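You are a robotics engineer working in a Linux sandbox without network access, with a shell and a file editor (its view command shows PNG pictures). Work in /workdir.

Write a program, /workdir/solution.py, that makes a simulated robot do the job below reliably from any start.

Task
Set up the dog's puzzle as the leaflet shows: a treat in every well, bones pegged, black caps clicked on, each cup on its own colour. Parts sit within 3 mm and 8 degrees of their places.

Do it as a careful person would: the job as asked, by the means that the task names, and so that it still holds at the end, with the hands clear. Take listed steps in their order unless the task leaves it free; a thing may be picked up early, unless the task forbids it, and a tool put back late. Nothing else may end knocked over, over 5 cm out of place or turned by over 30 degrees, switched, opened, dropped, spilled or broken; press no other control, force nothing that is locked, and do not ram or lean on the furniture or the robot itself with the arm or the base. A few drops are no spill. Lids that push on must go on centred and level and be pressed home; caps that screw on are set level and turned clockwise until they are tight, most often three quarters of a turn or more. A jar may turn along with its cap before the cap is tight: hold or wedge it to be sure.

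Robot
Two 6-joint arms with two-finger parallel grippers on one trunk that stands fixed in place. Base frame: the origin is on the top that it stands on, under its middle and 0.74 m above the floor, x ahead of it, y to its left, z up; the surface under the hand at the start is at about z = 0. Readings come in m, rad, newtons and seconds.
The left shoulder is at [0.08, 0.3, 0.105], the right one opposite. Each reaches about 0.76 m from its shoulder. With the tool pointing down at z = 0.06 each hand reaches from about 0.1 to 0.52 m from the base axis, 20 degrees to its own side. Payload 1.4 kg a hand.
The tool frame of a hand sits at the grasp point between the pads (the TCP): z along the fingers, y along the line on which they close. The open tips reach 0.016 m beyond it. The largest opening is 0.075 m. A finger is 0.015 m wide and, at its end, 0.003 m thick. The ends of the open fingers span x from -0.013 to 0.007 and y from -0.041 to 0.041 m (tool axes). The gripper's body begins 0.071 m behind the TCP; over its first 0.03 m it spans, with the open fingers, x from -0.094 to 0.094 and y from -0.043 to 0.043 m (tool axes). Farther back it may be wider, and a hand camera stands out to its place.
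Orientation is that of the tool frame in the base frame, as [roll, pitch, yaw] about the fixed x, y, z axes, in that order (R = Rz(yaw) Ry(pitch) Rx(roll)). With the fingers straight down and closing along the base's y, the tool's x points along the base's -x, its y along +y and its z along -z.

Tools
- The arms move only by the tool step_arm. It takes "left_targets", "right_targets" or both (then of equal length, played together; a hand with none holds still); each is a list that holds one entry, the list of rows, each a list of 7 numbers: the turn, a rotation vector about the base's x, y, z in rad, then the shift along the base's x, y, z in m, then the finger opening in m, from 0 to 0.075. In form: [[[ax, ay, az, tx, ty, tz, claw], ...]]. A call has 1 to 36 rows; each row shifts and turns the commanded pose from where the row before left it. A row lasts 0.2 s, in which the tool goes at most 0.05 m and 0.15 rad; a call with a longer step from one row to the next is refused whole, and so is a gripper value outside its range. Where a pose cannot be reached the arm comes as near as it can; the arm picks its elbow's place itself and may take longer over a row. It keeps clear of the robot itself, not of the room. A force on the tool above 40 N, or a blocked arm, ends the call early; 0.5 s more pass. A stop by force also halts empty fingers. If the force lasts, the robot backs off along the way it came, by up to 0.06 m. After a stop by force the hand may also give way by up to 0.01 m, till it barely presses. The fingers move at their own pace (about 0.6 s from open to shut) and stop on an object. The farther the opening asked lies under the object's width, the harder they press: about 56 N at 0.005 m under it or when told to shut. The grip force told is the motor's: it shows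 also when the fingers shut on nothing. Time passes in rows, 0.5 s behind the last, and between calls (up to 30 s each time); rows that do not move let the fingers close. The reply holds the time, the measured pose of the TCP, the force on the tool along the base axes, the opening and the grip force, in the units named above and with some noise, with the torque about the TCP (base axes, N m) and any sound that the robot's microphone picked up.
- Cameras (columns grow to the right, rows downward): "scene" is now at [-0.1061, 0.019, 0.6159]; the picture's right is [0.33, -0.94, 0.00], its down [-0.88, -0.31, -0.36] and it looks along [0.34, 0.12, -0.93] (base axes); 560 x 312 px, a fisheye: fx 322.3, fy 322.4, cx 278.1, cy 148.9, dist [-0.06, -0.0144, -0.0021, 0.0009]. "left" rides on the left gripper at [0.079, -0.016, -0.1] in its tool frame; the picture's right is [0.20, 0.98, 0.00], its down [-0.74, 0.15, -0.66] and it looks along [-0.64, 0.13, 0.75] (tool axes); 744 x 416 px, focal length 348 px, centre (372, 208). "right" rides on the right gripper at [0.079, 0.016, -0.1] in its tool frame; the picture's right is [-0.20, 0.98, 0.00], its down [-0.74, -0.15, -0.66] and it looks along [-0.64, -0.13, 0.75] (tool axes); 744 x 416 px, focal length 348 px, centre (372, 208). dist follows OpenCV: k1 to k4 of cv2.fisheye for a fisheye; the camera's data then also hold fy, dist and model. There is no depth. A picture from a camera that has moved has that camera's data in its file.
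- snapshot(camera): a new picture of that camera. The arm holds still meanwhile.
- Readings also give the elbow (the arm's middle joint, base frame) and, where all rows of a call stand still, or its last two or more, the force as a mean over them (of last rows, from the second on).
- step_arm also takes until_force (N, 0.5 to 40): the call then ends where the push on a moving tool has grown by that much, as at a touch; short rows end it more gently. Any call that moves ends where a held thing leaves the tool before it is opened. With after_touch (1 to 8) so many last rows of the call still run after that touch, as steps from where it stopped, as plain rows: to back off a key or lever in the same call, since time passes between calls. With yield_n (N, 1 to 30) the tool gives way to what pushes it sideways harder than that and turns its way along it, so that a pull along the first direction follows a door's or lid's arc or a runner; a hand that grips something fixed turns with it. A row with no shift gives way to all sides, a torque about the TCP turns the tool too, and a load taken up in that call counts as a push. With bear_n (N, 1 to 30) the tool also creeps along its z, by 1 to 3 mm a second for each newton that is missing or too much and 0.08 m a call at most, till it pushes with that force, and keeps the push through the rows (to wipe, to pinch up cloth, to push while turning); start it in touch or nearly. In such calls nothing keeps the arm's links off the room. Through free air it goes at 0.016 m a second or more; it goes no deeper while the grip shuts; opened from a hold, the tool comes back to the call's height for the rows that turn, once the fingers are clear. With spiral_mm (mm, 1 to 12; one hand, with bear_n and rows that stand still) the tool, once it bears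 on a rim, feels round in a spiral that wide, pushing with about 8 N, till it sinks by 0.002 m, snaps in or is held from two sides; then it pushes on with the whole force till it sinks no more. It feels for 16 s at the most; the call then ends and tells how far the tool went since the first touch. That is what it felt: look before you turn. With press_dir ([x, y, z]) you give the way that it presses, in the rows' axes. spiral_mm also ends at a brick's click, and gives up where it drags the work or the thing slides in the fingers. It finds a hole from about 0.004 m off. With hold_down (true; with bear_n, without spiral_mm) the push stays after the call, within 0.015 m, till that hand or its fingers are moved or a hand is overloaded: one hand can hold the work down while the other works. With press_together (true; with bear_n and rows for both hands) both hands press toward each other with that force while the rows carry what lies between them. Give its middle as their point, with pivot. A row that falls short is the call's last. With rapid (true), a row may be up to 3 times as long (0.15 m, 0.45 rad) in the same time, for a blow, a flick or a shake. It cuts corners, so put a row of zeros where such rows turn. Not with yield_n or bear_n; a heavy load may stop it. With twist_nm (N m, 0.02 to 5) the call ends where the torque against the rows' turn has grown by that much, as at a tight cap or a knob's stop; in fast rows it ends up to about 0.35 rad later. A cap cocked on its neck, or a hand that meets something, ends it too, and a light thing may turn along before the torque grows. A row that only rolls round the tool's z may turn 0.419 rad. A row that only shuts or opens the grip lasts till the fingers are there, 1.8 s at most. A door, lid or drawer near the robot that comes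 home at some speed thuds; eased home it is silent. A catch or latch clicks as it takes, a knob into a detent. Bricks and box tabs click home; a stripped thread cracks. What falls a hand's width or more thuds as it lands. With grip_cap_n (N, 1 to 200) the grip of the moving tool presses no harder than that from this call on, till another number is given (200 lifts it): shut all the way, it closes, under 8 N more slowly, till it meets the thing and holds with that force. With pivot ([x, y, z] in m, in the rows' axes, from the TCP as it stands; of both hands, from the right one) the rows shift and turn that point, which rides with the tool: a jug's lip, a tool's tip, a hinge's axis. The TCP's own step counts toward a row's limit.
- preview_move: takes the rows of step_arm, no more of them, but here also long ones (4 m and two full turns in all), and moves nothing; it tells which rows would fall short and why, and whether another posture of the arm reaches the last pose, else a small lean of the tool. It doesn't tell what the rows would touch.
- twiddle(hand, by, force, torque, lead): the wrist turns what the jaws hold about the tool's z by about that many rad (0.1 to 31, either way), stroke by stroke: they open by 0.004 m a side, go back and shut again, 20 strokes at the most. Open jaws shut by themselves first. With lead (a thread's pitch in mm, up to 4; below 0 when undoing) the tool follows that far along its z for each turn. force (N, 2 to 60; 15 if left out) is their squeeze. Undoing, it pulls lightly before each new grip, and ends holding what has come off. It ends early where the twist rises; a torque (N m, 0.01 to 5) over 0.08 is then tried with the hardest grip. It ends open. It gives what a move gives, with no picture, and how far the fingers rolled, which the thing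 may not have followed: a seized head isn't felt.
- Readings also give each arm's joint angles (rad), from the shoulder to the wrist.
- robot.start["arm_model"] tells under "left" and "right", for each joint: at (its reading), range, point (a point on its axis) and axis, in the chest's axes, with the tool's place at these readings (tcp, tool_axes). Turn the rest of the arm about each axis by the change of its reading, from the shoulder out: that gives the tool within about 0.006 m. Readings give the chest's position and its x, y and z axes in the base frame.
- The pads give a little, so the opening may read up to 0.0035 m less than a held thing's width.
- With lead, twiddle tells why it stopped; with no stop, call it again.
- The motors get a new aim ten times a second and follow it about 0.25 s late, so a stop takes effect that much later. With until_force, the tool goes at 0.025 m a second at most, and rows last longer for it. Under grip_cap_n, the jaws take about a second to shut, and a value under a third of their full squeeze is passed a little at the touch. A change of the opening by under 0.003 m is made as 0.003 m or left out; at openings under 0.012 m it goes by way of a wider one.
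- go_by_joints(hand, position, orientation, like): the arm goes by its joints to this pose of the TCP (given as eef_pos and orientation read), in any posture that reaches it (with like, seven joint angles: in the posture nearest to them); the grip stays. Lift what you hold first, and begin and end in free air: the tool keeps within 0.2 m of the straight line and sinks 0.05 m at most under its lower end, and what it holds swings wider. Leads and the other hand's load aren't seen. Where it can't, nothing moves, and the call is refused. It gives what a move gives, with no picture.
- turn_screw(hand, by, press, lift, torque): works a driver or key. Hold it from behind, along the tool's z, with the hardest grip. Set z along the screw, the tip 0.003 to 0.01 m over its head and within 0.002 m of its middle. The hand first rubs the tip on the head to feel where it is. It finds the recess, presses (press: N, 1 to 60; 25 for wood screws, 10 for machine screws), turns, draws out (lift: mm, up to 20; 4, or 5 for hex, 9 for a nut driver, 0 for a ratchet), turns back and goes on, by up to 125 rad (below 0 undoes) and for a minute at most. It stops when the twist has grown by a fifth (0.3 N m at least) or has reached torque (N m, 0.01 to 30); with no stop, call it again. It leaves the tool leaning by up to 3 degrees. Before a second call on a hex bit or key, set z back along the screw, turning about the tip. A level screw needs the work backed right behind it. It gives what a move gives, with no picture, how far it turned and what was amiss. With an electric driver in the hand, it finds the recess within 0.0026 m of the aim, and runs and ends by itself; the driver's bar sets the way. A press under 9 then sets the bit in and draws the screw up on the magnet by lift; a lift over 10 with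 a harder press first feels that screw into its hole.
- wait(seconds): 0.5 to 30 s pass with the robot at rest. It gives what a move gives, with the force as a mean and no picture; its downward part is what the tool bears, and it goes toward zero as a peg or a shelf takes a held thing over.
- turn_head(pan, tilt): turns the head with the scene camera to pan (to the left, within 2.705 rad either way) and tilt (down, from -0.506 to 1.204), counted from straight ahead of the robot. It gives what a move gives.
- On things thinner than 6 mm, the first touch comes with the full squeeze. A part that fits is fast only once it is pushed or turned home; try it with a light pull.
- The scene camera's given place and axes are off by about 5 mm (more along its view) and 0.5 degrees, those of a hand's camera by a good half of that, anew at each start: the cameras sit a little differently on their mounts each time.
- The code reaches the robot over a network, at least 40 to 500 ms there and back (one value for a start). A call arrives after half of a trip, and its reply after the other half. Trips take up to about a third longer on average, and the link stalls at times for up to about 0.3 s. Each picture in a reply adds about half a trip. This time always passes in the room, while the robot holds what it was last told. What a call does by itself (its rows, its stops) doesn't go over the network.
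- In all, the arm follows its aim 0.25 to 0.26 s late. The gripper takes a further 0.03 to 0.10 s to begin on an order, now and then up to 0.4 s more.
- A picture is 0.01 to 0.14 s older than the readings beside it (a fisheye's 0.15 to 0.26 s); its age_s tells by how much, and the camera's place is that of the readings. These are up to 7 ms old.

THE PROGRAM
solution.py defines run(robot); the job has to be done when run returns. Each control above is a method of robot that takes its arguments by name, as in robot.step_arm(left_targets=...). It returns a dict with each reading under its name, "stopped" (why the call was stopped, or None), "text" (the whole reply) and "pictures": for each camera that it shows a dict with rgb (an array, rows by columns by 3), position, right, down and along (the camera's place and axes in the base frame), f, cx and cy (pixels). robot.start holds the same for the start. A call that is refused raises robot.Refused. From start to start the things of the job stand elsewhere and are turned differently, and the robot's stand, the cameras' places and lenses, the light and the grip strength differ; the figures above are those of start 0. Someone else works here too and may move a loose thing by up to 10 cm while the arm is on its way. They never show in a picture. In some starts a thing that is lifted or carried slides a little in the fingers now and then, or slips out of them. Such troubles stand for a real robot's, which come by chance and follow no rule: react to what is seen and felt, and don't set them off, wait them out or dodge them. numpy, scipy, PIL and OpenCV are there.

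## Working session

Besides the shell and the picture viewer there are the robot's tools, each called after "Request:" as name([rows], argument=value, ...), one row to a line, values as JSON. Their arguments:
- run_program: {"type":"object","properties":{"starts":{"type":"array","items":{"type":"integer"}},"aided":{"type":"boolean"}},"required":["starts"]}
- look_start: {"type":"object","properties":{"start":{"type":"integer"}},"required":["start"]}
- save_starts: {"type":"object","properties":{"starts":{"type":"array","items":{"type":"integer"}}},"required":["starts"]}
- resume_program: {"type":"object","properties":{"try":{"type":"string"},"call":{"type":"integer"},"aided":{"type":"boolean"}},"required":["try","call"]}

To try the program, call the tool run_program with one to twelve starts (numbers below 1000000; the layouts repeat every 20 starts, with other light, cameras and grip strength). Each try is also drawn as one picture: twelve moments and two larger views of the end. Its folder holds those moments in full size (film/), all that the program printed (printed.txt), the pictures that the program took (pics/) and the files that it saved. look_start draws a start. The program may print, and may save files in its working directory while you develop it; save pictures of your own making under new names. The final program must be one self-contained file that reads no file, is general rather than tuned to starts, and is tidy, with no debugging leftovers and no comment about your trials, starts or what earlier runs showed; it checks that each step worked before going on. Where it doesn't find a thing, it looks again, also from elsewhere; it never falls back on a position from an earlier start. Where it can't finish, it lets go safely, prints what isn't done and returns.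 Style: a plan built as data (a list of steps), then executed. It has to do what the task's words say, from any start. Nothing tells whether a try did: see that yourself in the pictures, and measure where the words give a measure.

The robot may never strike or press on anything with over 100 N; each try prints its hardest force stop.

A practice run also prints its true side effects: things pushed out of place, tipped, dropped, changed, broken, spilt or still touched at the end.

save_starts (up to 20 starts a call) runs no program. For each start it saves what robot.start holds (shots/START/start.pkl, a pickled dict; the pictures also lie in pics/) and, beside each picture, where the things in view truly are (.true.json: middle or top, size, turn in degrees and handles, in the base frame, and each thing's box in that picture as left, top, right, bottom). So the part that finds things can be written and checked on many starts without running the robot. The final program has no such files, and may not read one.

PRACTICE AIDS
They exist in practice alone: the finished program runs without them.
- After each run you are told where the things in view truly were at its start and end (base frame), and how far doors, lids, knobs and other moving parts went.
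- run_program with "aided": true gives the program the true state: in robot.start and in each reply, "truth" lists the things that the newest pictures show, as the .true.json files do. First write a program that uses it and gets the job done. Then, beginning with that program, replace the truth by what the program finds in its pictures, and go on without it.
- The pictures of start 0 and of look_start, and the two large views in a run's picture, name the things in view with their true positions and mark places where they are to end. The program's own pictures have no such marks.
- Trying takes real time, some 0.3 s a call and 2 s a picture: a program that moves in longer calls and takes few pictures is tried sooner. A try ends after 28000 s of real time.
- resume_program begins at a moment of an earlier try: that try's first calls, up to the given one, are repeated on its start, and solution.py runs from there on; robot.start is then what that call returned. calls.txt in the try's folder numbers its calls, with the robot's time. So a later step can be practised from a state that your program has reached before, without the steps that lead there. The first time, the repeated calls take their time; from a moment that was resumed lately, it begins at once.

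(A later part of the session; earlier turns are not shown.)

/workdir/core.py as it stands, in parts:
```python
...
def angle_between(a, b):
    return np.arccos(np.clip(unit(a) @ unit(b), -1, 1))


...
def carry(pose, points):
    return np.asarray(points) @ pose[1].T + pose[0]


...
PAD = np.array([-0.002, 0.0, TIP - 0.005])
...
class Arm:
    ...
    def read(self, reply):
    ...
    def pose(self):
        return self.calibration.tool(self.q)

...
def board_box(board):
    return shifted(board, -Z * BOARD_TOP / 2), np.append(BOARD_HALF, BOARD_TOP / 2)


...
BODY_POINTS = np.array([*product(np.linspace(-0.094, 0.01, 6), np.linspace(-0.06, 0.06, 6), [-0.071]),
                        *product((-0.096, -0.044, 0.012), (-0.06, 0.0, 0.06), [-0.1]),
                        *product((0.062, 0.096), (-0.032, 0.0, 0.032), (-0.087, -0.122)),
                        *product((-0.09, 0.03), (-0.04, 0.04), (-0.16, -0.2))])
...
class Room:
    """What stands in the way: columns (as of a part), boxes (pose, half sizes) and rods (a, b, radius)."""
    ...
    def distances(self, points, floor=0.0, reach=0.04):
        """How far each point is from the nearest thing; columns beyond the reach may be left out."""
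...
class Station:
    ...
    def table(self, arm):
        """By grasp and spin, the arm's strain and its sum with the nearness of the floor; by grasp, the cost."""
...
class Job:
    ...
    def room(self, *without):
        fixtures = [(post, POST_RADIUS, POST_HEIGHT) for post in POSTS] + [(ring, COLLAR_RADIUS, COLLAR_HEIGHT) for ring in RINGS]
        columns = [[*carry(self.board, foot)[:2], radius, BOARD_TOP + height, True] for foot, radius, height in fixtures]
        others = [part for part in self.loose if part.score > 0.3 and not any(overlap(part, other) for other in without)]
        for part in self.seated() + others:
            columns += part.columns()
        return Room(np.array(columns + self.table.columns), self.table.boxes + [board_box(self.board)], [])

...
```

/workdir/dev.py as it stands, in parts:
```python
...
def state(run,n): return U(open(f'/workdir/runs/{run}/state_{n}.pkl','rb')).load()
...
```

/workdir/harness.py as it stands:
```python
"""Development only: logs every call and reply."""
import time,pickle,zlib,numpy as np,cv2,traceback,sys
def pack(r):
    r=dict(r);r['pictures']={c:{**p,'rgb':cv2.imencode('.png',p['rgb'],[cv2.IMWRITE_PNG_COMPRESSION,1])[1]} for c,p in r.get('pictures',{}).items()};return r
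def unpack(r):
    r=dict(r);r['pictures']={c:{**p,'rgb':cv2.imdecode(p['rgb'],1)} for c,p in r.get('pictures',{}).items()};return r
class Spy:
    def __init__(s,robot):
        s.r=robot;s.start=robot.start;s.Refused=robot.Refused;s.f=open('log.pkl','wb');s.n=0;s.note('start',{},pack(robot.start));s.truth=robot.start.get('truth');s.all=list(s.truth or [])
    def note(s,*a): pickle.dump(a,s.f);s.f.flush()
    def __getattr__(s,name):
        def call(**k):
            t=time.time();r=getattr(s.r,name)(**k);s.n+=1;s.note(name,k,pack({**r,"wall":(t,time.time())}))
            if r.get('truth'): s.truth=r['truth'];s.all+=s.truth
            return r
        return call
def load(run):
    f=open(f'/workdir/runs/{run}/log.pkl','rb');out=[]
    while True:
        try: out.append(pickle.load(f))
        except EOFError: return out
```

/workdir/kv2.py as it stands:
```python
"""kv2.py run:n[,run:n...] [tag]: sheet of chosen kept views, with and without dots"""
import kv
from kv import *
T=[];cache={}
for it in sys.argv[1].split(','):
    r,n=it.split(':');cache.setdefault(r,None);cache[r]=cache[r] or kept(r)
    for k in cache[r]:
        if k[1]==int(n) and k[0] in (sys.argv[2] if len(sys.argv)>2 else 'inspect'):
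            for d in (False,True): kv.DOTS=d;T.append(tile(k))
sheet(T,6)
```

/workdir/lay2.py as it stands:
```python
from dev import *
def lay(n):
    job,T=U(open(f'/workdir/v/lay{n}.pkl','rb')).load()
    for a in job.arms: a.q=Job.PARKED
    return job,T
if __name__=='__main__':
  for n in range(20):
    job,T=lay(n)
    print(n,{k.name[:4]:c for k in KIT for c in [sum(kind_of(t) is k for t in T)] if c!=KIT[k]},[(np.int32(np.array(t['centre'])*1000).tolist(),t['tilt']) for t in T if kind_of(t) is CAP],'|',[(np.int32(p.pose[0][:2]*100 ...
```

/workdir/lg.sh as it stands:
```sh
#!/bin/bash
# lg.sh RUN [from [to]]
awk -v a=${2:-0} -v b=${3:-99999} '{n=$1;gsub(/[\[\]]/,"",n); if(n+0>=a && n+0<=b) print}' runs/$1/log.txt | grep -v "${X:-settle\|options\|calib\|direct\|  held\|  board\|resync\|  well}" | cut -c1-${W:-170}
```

View /workdir/v/b.png

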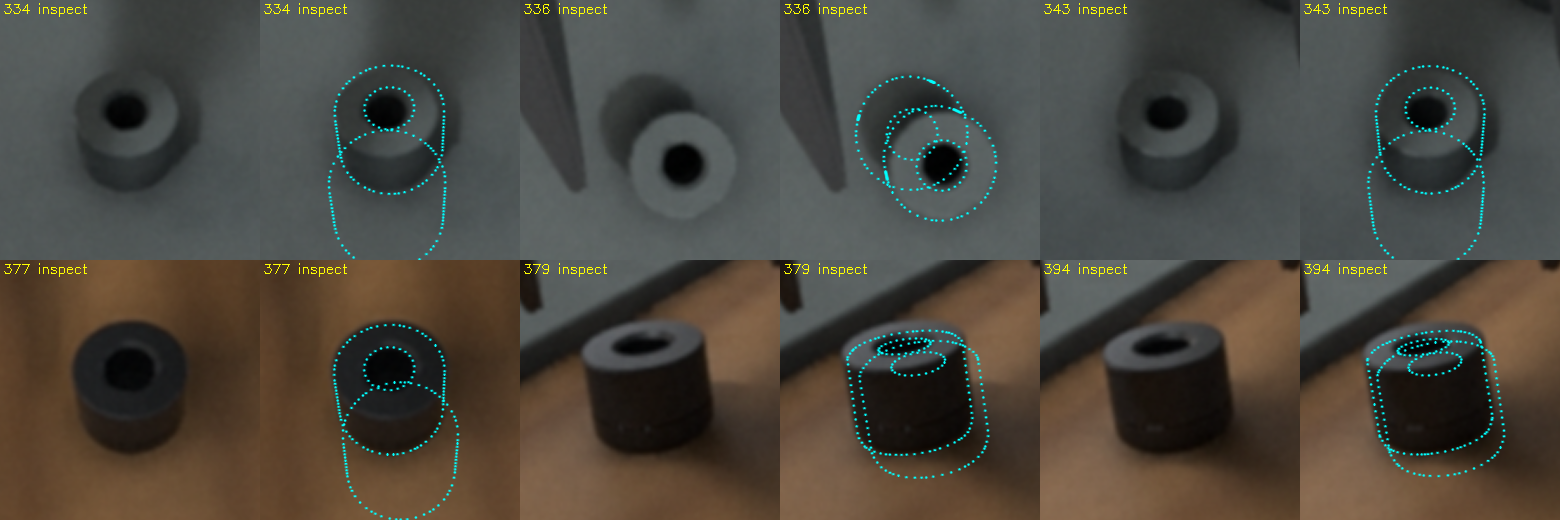

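```bash
cd /workdir; X="options\|settle" ./lg.sh 020_start1 300 360 | uniq | grep -v "short\|then\|board"| head -50; grep -B3 "not where it was seen" runs/020_start{19,15,9,11}/log.txt | grep "seen \|truth" | grep -v '!!' | cut -c10-130; python3 kv2.py 020_start19:109,020_start19:155,020_start19:179,020_start19:184,020_start19:189,020_start15:185,020_start15:201,020_start15:215,020_start9:135,020_start11:296,020_start14:171,020_start5:169
```

```text
[303]   grip gap 22.7 in hand [-0.9  0.7 13. ] 36.7
[305]     truth-found [-1.7 -3.4 -0.7] tilt 0
[305]   held 0.89 [ 0.1 -0.3 -0.4] [ 0.6  0.5 -0.4]
[307]     truth-found [-0.3 -3.2  0.8] tilt 1
[307]   held 0.86 [-0.   0.   0.1] [-0.2  1.4  0.1]
[307]   seated bone 1 0.56 481 [-0.4  1.1  1.6] [ 0.1 -0.1 -0. ]
[307]     truth-found [-0.2 -4.3 -0.7] tilt 0 yaw 0.4
[307]   miss 2.5
[312]     truth-found [-0.2 -3.6  1. ] tilt 2
[312]   held 0.85 [-0.   0.   0.1] [-0.2  0.5  0.2]
[312]   seated bone 1 0.59 490 [-0.4  1.2  1.5] [ 0.  -0.2 -0. ]
[312]     truth-found [-0.2 -4.5 -0.6] tilt 0 yaw 0.2
[312]   miss 0.3
[313]    bear 4.0 {} [-0.2 -1.1  2. ] []
[314]    bear 20.0 {} [-3.9  3.1 17.1] ['heard: snap']
[315]    bear 1.0 {} [-5.1  5.1  3.4] []
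[319]   seated cap 1 0.75 75 [-1.6  1.4  0.7] [-0.  -0.1  1.5]
[319]     truth-found [ 0.3 -5.   0.4] tilt 0
[320] == cap 2 cpu 67
[320]   way inf after 5 []
[320]   way 4.98 after 4 [('r', 13, [299, -380]), ('r', 18, [360, -94])]
[325]     truth-found [-3.7 -1.7 -1.1] tilt 180
[325]   seen cap 0.64 [ 141.7 -288.3   10.1] tilt 179 moved [ 1.6 -1.3  1.1]
[325]   way inf after 0 []
[325]   way 8.61 after 6 [('r', 31, [379, -320]), ('r', 23, [299, -380]), ('r', 18, [360, -94])]
[325]   take right grasp 31 cost 3.07 q [-0.5  0.2  2.2  1.4  1.3  0.3]
[331]   grip gap 21.3 in hand [-11.3   0.5  19.1] 35.1
[332] !! cap 2: the right arm stopped: stopped in row 3 (right hand): the held thing left the tool; the commanded pose is now the measured one
[339] == cap 2 cpu 74
[339]   way inf after 5 []
[339]   way 4.88 after 5 [('r', 13, [319, -380]), ('r', 18, [360, -94])]
[342]     truth-found [-2.8 -1.  -1.3] tilt 180
[342]   seen cap 0.59 [ 150.8 -297.    10.3] tilt 179 moved [ 2.6 -1.8  1.3]
[342]   way inf after 0 []
[342]   way 8.62 after 12 [('r', 32, [359, -340]), ('r', 23, [319, -380]), ('r', 18, [360, -94])]
[342]   take right grasp 32 cost 2.81 q [-0.7  0.2  2.3  1.4  1.3  0.3]
[346]   grip gap 23.0 in hand [-2.6  0.1 12.4] 37.3
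[348]     truth-found [-1.2 -2.  -3.8] tilt 179
[348]   held 0.67 [ 1.5  0.3 -2. ] [ 0.6 -1.3  1.4]
[350]     truth-found [-1.7 -5.3 -1.6] tilt 111
[350]   held 0.72 [ 0.3 -0.  -0.3] [ 0.9 -0.3  1.2]
[357]   way inf after 0 []
[357]   way 2.95 after 1 [('r', 23, [359, -340]), ('r', 18, [360, -94])]
[359]     truth-found [-0.1 -2.2  0.5] tilt 90
[359]   seen cap 0.59 [ 364.1 -335.8   20.5] tilt 90 moved [ 4.1  4.2 -0. ]
[359]   way inf after 0 []
[359]   way 2.53 after 1 [('r', 23, [359, -340]), ('r', 18, [360, -94])]
[359]   take right grasp 23 cost 0.66 q [-0.5  0.5  1.6  1.4  1.1  1. ]
start19/log.txt-[109]     truth-found [ -2.  -50.6  -0. ] tilt 0
start19/log.txt-[109]   seen treat 0.00 [324.  244.6  18. ] tilt 0 moved [-21.4 -14.2  -0. ]
start19/log.txt-[155]     truth-found [-145.5  387.3   16. ] tilt 0
start19/log.txt-[155]   seen treat 0.04 [ 505.5 -572.3   11. ] tilt 89 moved [19.4 -8.4  2. ]
start19/log.txt-[179]     truth-found [-66.7 334.6  16. ] tilt 0
start19/log.txt-[179]   seen treat 0.04 [ 426.7 -519.6   11. ] tilt 89 moved [ 9.8 17.9  2. ]
start19/log.txt-[184]     truth-found [-89.7 331.   16. ] tilt 0
start19/log.txt-[184]   seen treat 0.01 [ 449.7 -516.    11. ] tilt 90 moved [-13.9  23.5   2. ]
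start19/log.txt-[189]     truth-found [-21.7 362.2  16.1] tilt 0
start19/log.txt-[189]   seen treat 0.03 [ 381.7 -547.2   10.9] tilt 89 moved [-10.7  27.    1.9]
start15/log.txt-[185]     truth-found [ 354.2 -239.1   -0. ] tilt 90
start15/log.txt-[185]   seen treat 0.03 [ -2.2 365.1  11. ] tilt 89 moved [2.2 6.7 2. ]
start15/log.txt-[201]     truth-found [-100.   157.5   -9. ] tilt 90
start15/log.txt-[201]   seen treat 0.09 [452.  -31.5  20. ] tilt 89 moved [ -1.7 -13.3   9.6]
start15/log.txt-[215]     truth-found [ 421.1 -570.4    0.1] tilt 90
start15/log.txt-[215]   seen treat -0.01 [-69.1 696.4  10.9] tilt 90 moved [-11.7 -36.6   1.9]
start15/log.txt-[338]     truth-found [-161.6    1.3  -11.5] tilt 180
start15/log.txt-[338]   seen cap 0.16 [ 248.6 -546.3   20.5] tilt 90 moved [-5.3  1.4  3. ]
start15/log.txt-[343]   seen cap 0.25 [ 253.6 -487.9   17.5] tilt 178 moved [  8.5 -14.4  -0.5]
start15/log.txt-[345]   seen cap 0.17 [ 244.4 -490.1   20.5] tilt 90 moved [ -0.7 -16.6   2.5]
start15/log.txt-[379]     truth-found [-0.4 11.9 -2.9] tilt 180
start15/log.txt-[379]   seen cap 0.20 [  87.4 -556.9   11.9] tilt 173 moved [ 4.6 -1.7  1.7]
start15/log.txt-[394]     truth-found [ 0.1 12.7 -2.9] tilt 180
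start15/log.txt-[394]   seen cap 0.19 [  86.9 -557.7   11.9] tilt 174 moved [ 3.8 -2.2  1.8]
start15/log.txt-[425]     truth-found [-3.1 14.9 -1.5] tilt 180
start15/log.txt-[425]   seen cap 0.17 [  90.1 -559.9   10.5] tilt 177 moved [ 6.7 -5.1  0.6]
start9/log.txt-[135]     truth-found [-63.  -22.7   0. ] tilt 0
start9/log.txt-[135]   seen treat 0.00 [340.  235.7  18. ] tilt 0 moved [  2.6 -25.1  -0. ]
start9/log.txt-[184]     truth-found [13.7 -6.3  2.6] tilt 91
start9/log.txt-[431]     truth-found [ -86.6 -532.7   39.4] tilt 0
start9/log.txt-[431]   seen yellow cup 0.18 [341.6 468.7  20.6] tilt 179 moved [-2.8 13.7 -0.1]
start9/log.txt-[442]     truth-found [-128.3 -544.    39.6] tilt 0
start9/log.txt-[442]   seen yellow cup 0.17 [383.3 480.   20.4] tilt 98 moved [-7.9 38.7 -0.3]
start9/log.txt-[450]     truth-found [-156.1 -517.    39. ] tilt 0
start9/log.txt-[450]   seen yellow cup 0.15 [411.1 453.   21. ] tilt 0 moved [-14.1  10.4   0.2]
start11/log.txt-[192]     truth-found [-6.4 -0.1  3. ] tilt 90
start11/log.txt-[296]     truth-found [ 55.  332.6  52.6] tilt 0
start11/log.txt-[296]   seen cap 0.19 [ 303.  -494.6   20.4] tilt 90 moved [  1.7 -15.    2.4]
```

View /workdir/v/b.png

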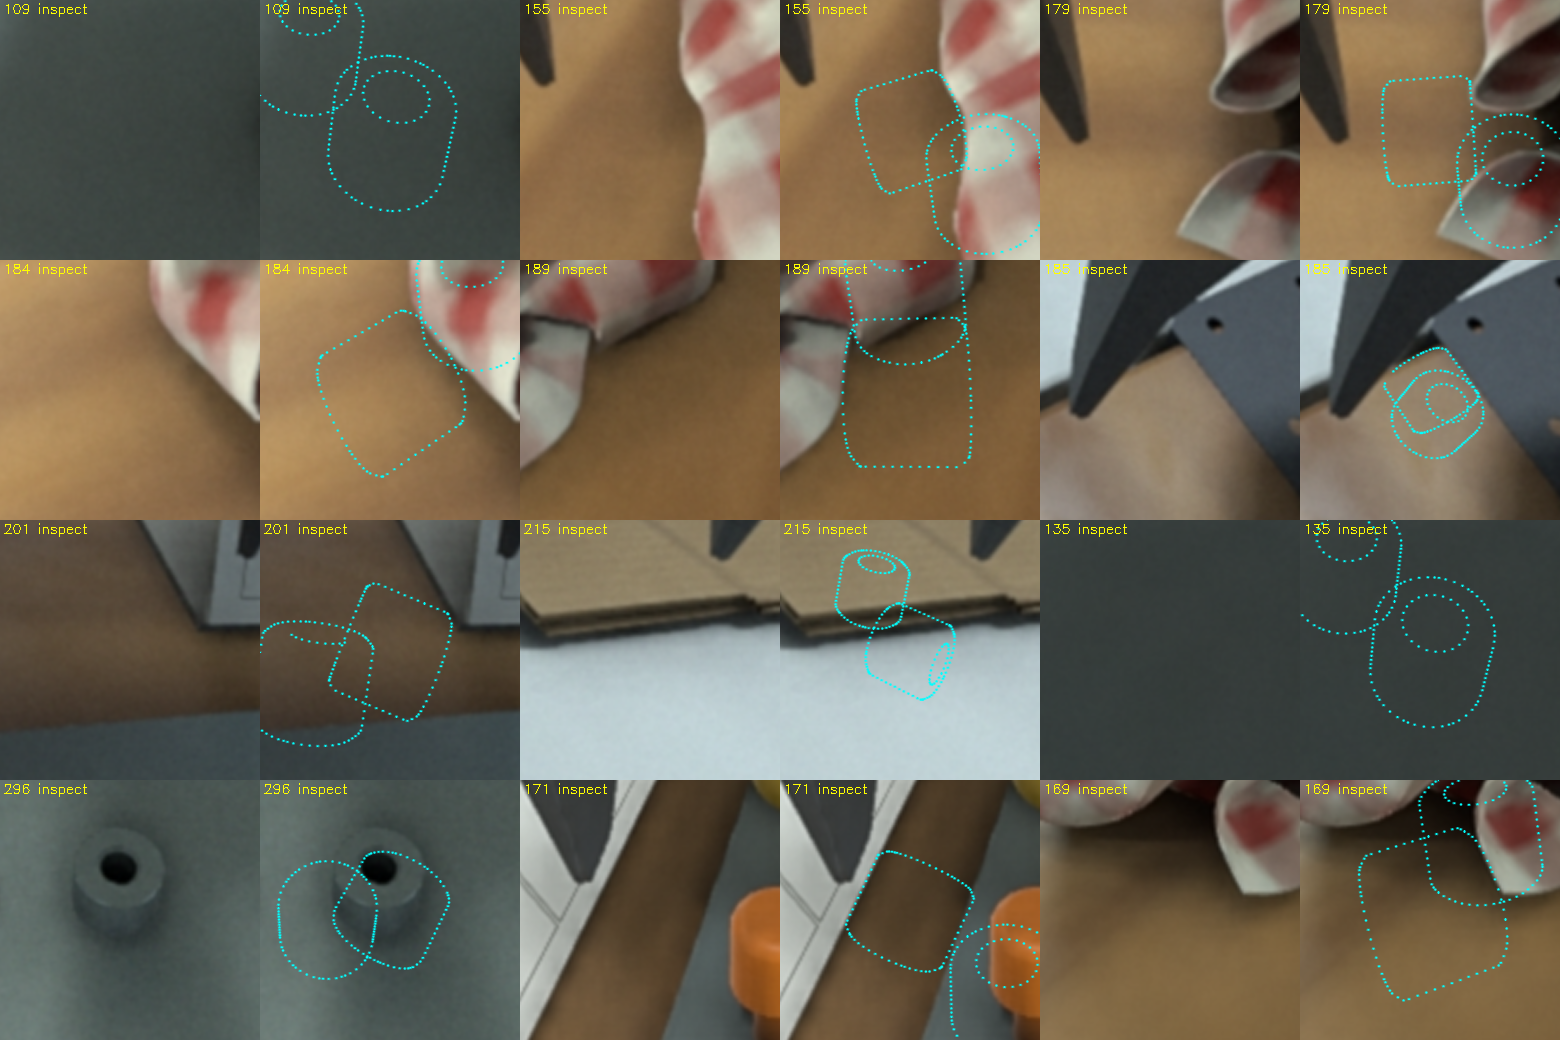

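```bash
cd /workdir; X="options" ./lg.sh 020_start1 325 346 | grep "settle\|grip\|take"; cat > t14.py <<'E'
"""lowest body points against force, all calls of runs"""
from dev import *
from harness import load
import glob
np.set_printoptions(precision=1,suppress=True)
for r in sys.argv[1:]:
  L=load(r);S=sorted(int(f.split('_')[-1][:-4]) for f in glob.glob(f'runs/{r}/state_*.pkl'));job=state(r,S[-1]);room=Room(np.zeros((0,5)),job.table.boxes[:1]+[board_box(job.board)],[])
  for n,(name,k,rep) in enumerate(L):
    if name!='step_arm': continue
    a=job.arms['right_targets' in k];a.read(rep);W=carry(a.pose,BODY_POINTS);d=room.distances(W);i=d.argmin()
    if d[i]<.019: print(r[4:],n,a.hand[0],'lean %d'%np.degrees(angle_between(-a.pose[1][:,2],Z)),BODY_POINTS[i]*1000,'%.1f'%(d[i]*1000),'tip %.0f'%(carry(a.pose,PAD)[2]*1000),a.force,np.array(rep[a.hand+'_torque']))
E
python3 t14.py 020_start{1,3,5,6,9,10,11,13,14,15,18,19}
```

```text
[325]   take right grasp 31 cost 3.07 q [-0.5  0.2  2.2  1.4  1.3  0.3]
[327]    settle [ 1.9 -0.3 -9.8] [-0.7 -1.   0.1]
[328]    settle [ 1.8 -0.7 -9.8] [-0.7 -1.  -0.1]
[329]    settle [ 1.7 -1.1 -9.8] [-0.7 -1.  -0.1]
[331]   grip gap 21.3 in hand [-11.3   0.5  19.1] 35.1
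[342]   take right grasp 32 cost 2.81 q [-0.7  0.2  2.3  1.4  1.3  0.3]
[344]    settle [ 1.5 -1.9  2.1] [-0.7 -0.8  0.1]
[345]    settle [ 0.1 -0.1  0.9] [0.  0.2 0.4]
[346]   grip gap 23.0 in hand [-2.6  0.1 12.4] 37.3
start1 218 l lean 39 [-94.  60. -71.] 16.9 tip 20 [ 0.4 -0.6 -0.3] [0. 0. 0.]
start1 219 l lean 40 [-94.  60. -71.] 16.9 tip 20 [-2.3 -1.1 -0.1] [ 0. -0.  0.]
start1 327 r lean 41 [-94.  60. -71.] 13.6 tip 22 [-1.7 -1.   7.6] [-0.6 -0.8 -0.2]
start1 328 r lean 41 [-94.  60. -71.] 13.6 tip 22 [-1.1 -3.9 10.8] [-0.8 -1.1 -0.4]
start1 329 r lean 41 [-94.  60. -71.] 13.6 tip 22 [-1.1 -4.7 11.9] [-0.9 -1.2 -0.5]
start1 330 r lean 41 [-94.  60. -71.] 13.7 tip 22 [-0.4 -3.3 13.3] [-1.  -1.4 -0.5]
start1 331 r lean 41 [-94.  60. -71.] 13.6 tip 22 [ 0.1 -2.7  9.3] [-0.6 -0.5 -0.1]
start6 215 l lean 43 [-94. -60. -71.] 16.6 tip 20 [-1.1  0.2  0.6] [0.1 0.2 0.1]
start6 216 l lean 43 [-94. -60. -71.] 16.5 tip 20 [-0.7  0.5  1.7] [0.1 0.4 0.1]
start6 217 l lean 43 [-94. -60. -71.] 16.6 tip 20 [-0.8 -0.9  2.7] [0.1 0.4 0.2]
start6 218 l lean 43 [-94. -60. -71.] 16.5 tip 20 [-1.4 -0.9  2.2] [0.1 0.3 0.1]
start6 219 l lean 43 [-94.  60. -71.] 17.0 tip 20 [-0.3  0.5  1.4] [-0.   0.1  0. ]
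start6 297 l lean 40 [ 96.  32. -87.] 14.6 tip 13 [-1.2 -0.8  0. ] [ 0. -0. -0.]
start6 298 l lean 40 [ 96.  32. -87.] 14.6 tip 13 [-1.  -1.5  0.7] [ 0.  -0.  -0.1]
start13 143 l lean 43 [-94. -60. -71.] 11.0 tip 17 [-8.9  6.3 23.6] [ 3.  -0.8  1.3]
start13 144 l lean 43 [-94. -60. -71.] 12.3 tip 19 [-2.6  0.2  6.5] [ 0.9 -0.3  0.2]
start13 211 r lean 40 [ 96.  32. -87.] 14.8 tip 13 [-0.2 -2.1  2.2] [0.  0.1 0.1]
start13 212 r lean 41 [ 96. -32. -87.] 13.3 tip 13 [ 0.1 -0.7 -0.1] [ 0. -0. -0.]
start13 213 r lean 41 [ 96. -32. -87.] 13.3 tip 13 [-0.1 -0.7 -0.7] [-0.  0. -0.]
start13 214 r lean 41 [ 96. -32. -87.] 13.1 tip 13 [-0.5 -1.5 -0.6] [0.1 0.  0. ]
start13 215 r lean 41 [ 96. -32. -87.] 13.2 tip 13 [-0.1 -2.   0.6] [ 0. -0.  0.]
start14 141 l lean 36 [ 96.   0. -87.] 11.0 tip 28 [-0.7  1.1 -0.4] [-0.  0. -0.]
start14 142 l lean 36 [ 96.   0. -87.] 11.2 tip 28 [ 0.7 -0.8  0.9] [ 0.   0.1 -0. ]
start14 143 l lean 36 [ 96.   0. -87.] 11.0 tip 28 [-0.8  1.4  0.1] [0. 0. 0.]
start14 144 l lean 35 [ 96.   0. -87.] 11.5 tip 28 [0.  0.2 0.1] [0. 0. 0.]
start14 145 l lean 35 [ 96.   0. -87.] 11.5 tip 28 [ 0.1 -0.1  0.6] [-0.  0. -0.]
start19 209 l lean 40 [ 96. -32. -87.] 10.7 tip 10 [ 0.5 -0.3  0.5] [-0.  -0.1  0. ]
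start19 210 l lean 40 [ 96.  32. -87.] 13.0 tip 11 [-0.8  1.  -0.2] [-0.  0. -0.]
start19 211 l lean 40 [ 96.  32. -87.] 12.8 tip 11 [-0.2  1.  -0.1] [-0. -0. -0.]
start19 212 l lean 40 [ 96.  32. -87.] 12.9 tip 11 [-0.2 -0.1 -0.1] [-0.  0. -0.]
```

```bash
cd /workdir; cp -r src /tmp/src_ctx3; cat ed.py; cat ev.py; sed -n 1,60p ds.py; cat hc.py
```

```text
def sub(f,a,b,n=1):
    f='/workdir/src/'+f if '/' not in f else f
    s=open(f).read();assert a in s,(f,a);open(f,'w').write(s.replace(a,b,n))
def between(f,a,b,new):
    f='/workdir/src/'+f if '/' not in f else f
    s=open(f).read();i=s.index(a);j=s.index(b,i+1) if b else len(s);open(f,'w').write(s[:i]+new+s[j:])
"""ev.py kind : runs measure over the data set -> v/ev_kind.pkl"""
from dev import *
import multiprocessing as mp
cv2.setNumThreads(1)
C=U(open('v/ds.pkl','rb')).load();J={}
def one(i):
    run,n,v,g,l=C[i]
    job=J.get(run) or J.setdefault(run,state(run,0))
    f=measure(unpacked(v),g,.006+1.5*g.doubt,job.table,job.board)
    return i,f.pose,f.score
def sel(kind):
    idx=[i for i,c in enumerate(C) if c[3].kind.name==kind]
    if kind=='treat': idx=[i for i in idx if C[i][4] or i%2]
    if kind=='cap' and os.path.exists('v/capsel.pkl'): idx=pickle.load(open('v/capsel.pkl','rb'))
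    return idx
if __name__=='__main__':
    with mp.Pool(2) as p: R=p.map(one,sel(sys.argv[1]),8)
    pickle.dump(R,open(f'v/ev_{sys.argv[1]}.pkl','wb'))
"""builds v/ds.pkl: (run,n,kind,guess,label) cases for measure"""
from dev import *
import glob
rng=np.random.default_rng(1);cases=[]
def tableof(run):
    if run.startswith('019'): return state(run,0).table
    n=sorted(int(f.split('_')[-1][:-4]) for f in glob.glob(f'runs/{run}/state_*.pkl'))
    return None
from lay2 import lay
for d in sorted(glob.glob('runs/019_*')):
    run=d[5:];job=state(run,0);T0=pickle.load(open(d+'/truth.pkl','rb'))
    b=job.board[0];off=b-[round((b[0]-.306)/.05)*.05+.306,round((b[1]+.03)/.05)*.05-.03,b[2]]
    for k in kept(run):
        if k[0] not in('inspect','survey') or k[2].fisheye is not None: continue
        v=unpacked(k[2]);T={(t['name'],round(t['centre'][0],2),round(t['centre'][1],2)):t for t in T0+(k[4] or [])}.values()
        out=[]
        treats=[t for t in T if kind_of(t) is TREAT]
        for t in treats:
            c=np.array(t['centre'])+off
            if in_sight(v,c) and (c[2]<.017 or rng.random()<.12): out.append((Part(TREAT,(c+rng.normal(size=3)*[.004,.004,.002],np.eye(3))),dict(centre=c,tilt=t['tilt'],yaw=t['yaw'])))
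        sp=[p for p in spot_parts(v,[TREAT,CAP],job.table,job.board,[],True) if in_sight(v,p.pose[0])]
        for p in [p for p in sp if p.kind is TREAT and min(norm((p.pose[0]-off-t['centre'])[:2]) for t in treats)>.045][:1]: out.append((p,None))
        if k[0]=='inspect' and k[3][1].kind is CAP: out.append((k[3][1],'cap'))
        for p in [p for p in sp if p.kind is CAP and p.score>.3 and not(k[0]=='inspect' and overlap(p,k[3][1]))][:2]: out.append((p,'cap'))
        cases+=[(run,k[1],k[2],g,l) for g,l in out]
    print(run,off*1000,len(cases),flush=True)
P(open('v/ds.pkl','wb')).dump(cases)
import collections;print(collections.Counter((c[3].kind.name,type(c[4]).__name__) for c in cases))
from hb import *
import kv
from harness import load
from dims import sheet
rng=np.random.default_rng(0);E=collections.defaultdict(list);T=[]
kindname=sys.argv[1]
for run,a,b,tb in pairs(TB):
    p=a[3][0]
    if kindname not in p.kind.name: continue
    board=b[3][0][1];t=[t for t in a[4] if kind_of(t) is p.kind]
    if not t: continue
    t=min(t,key=lambda t:norm(p.pose[0]-t['centre']))
    if norm(p.pose[0]-t['centre'])>.04: continue
    v=unpacked(a[2]);hand='left' if v.project(v.pose[0]+v.pose[1]@CAMERA_MOUNT['left'][1].T@(np.array([0,0,0])-CAMERA_MOUNT['left'][0]))[0]<0 else None
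    L=globals().setdefault('L_'+run,None) or load(run);globals()['L_'+run]=L;hand=L[a[1]][1]['camera']
    mount=CAMERA_MOUNT[hand];tool=chain(v.pose,inverse(mount))
    v.hidden[:]=0;k=a[1]
    while hand+'_finger_gap' not in L[k][2]: k-=1
    hide_fingers(v,tool,L[k][2][hand+'_finger_gap'])
    true=carry(board,carry(inverse(tb),np.array(t['centre'])))+(p.pose[1]@X*.01 if p.kind is BONE else 0)
    prior=chain(inverse(tool),(true,np.eye(3) if p.kind.round else p.pose[1]))
    prior=nudged(prior,rng.normal(size=6)*[.001,.0002,.001,.01,.03,.01])
    for mask in (0,1):
        if mask:
            for ring in RINGS: v.hide_line(carry(board,ring+RING_RADIUS*level(np.arange(32)*np.pi/16)))
        f=measure_held(v,mount,Part(p.kind,prior));q=Part(p.kind,chain(tool,f.pose))
        r=error(q,board,tb,a[4],v.pose)
        if r:
            foot=carry(q.pose,-Z*q.kind.half)
            E[mask,run].append([*r[0],r[1],f.score])
            if mask and (abs(r[0][3])>1.5 or abs(r[1])>3): print(run,a[1],r[0],'%.1f %.2f'%(r[1],f.score),t['tilt']);T.append(kv.tile((a[0],a[1],a[2],[q],None,None)))
print('los right up | ahead z | tilt score')
for k in sorted(E): e=np.array(E[k]);print(k,len(e),np.median(e,0),'sd',e.std(0))
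if T: sheet(T[:24],6)
```

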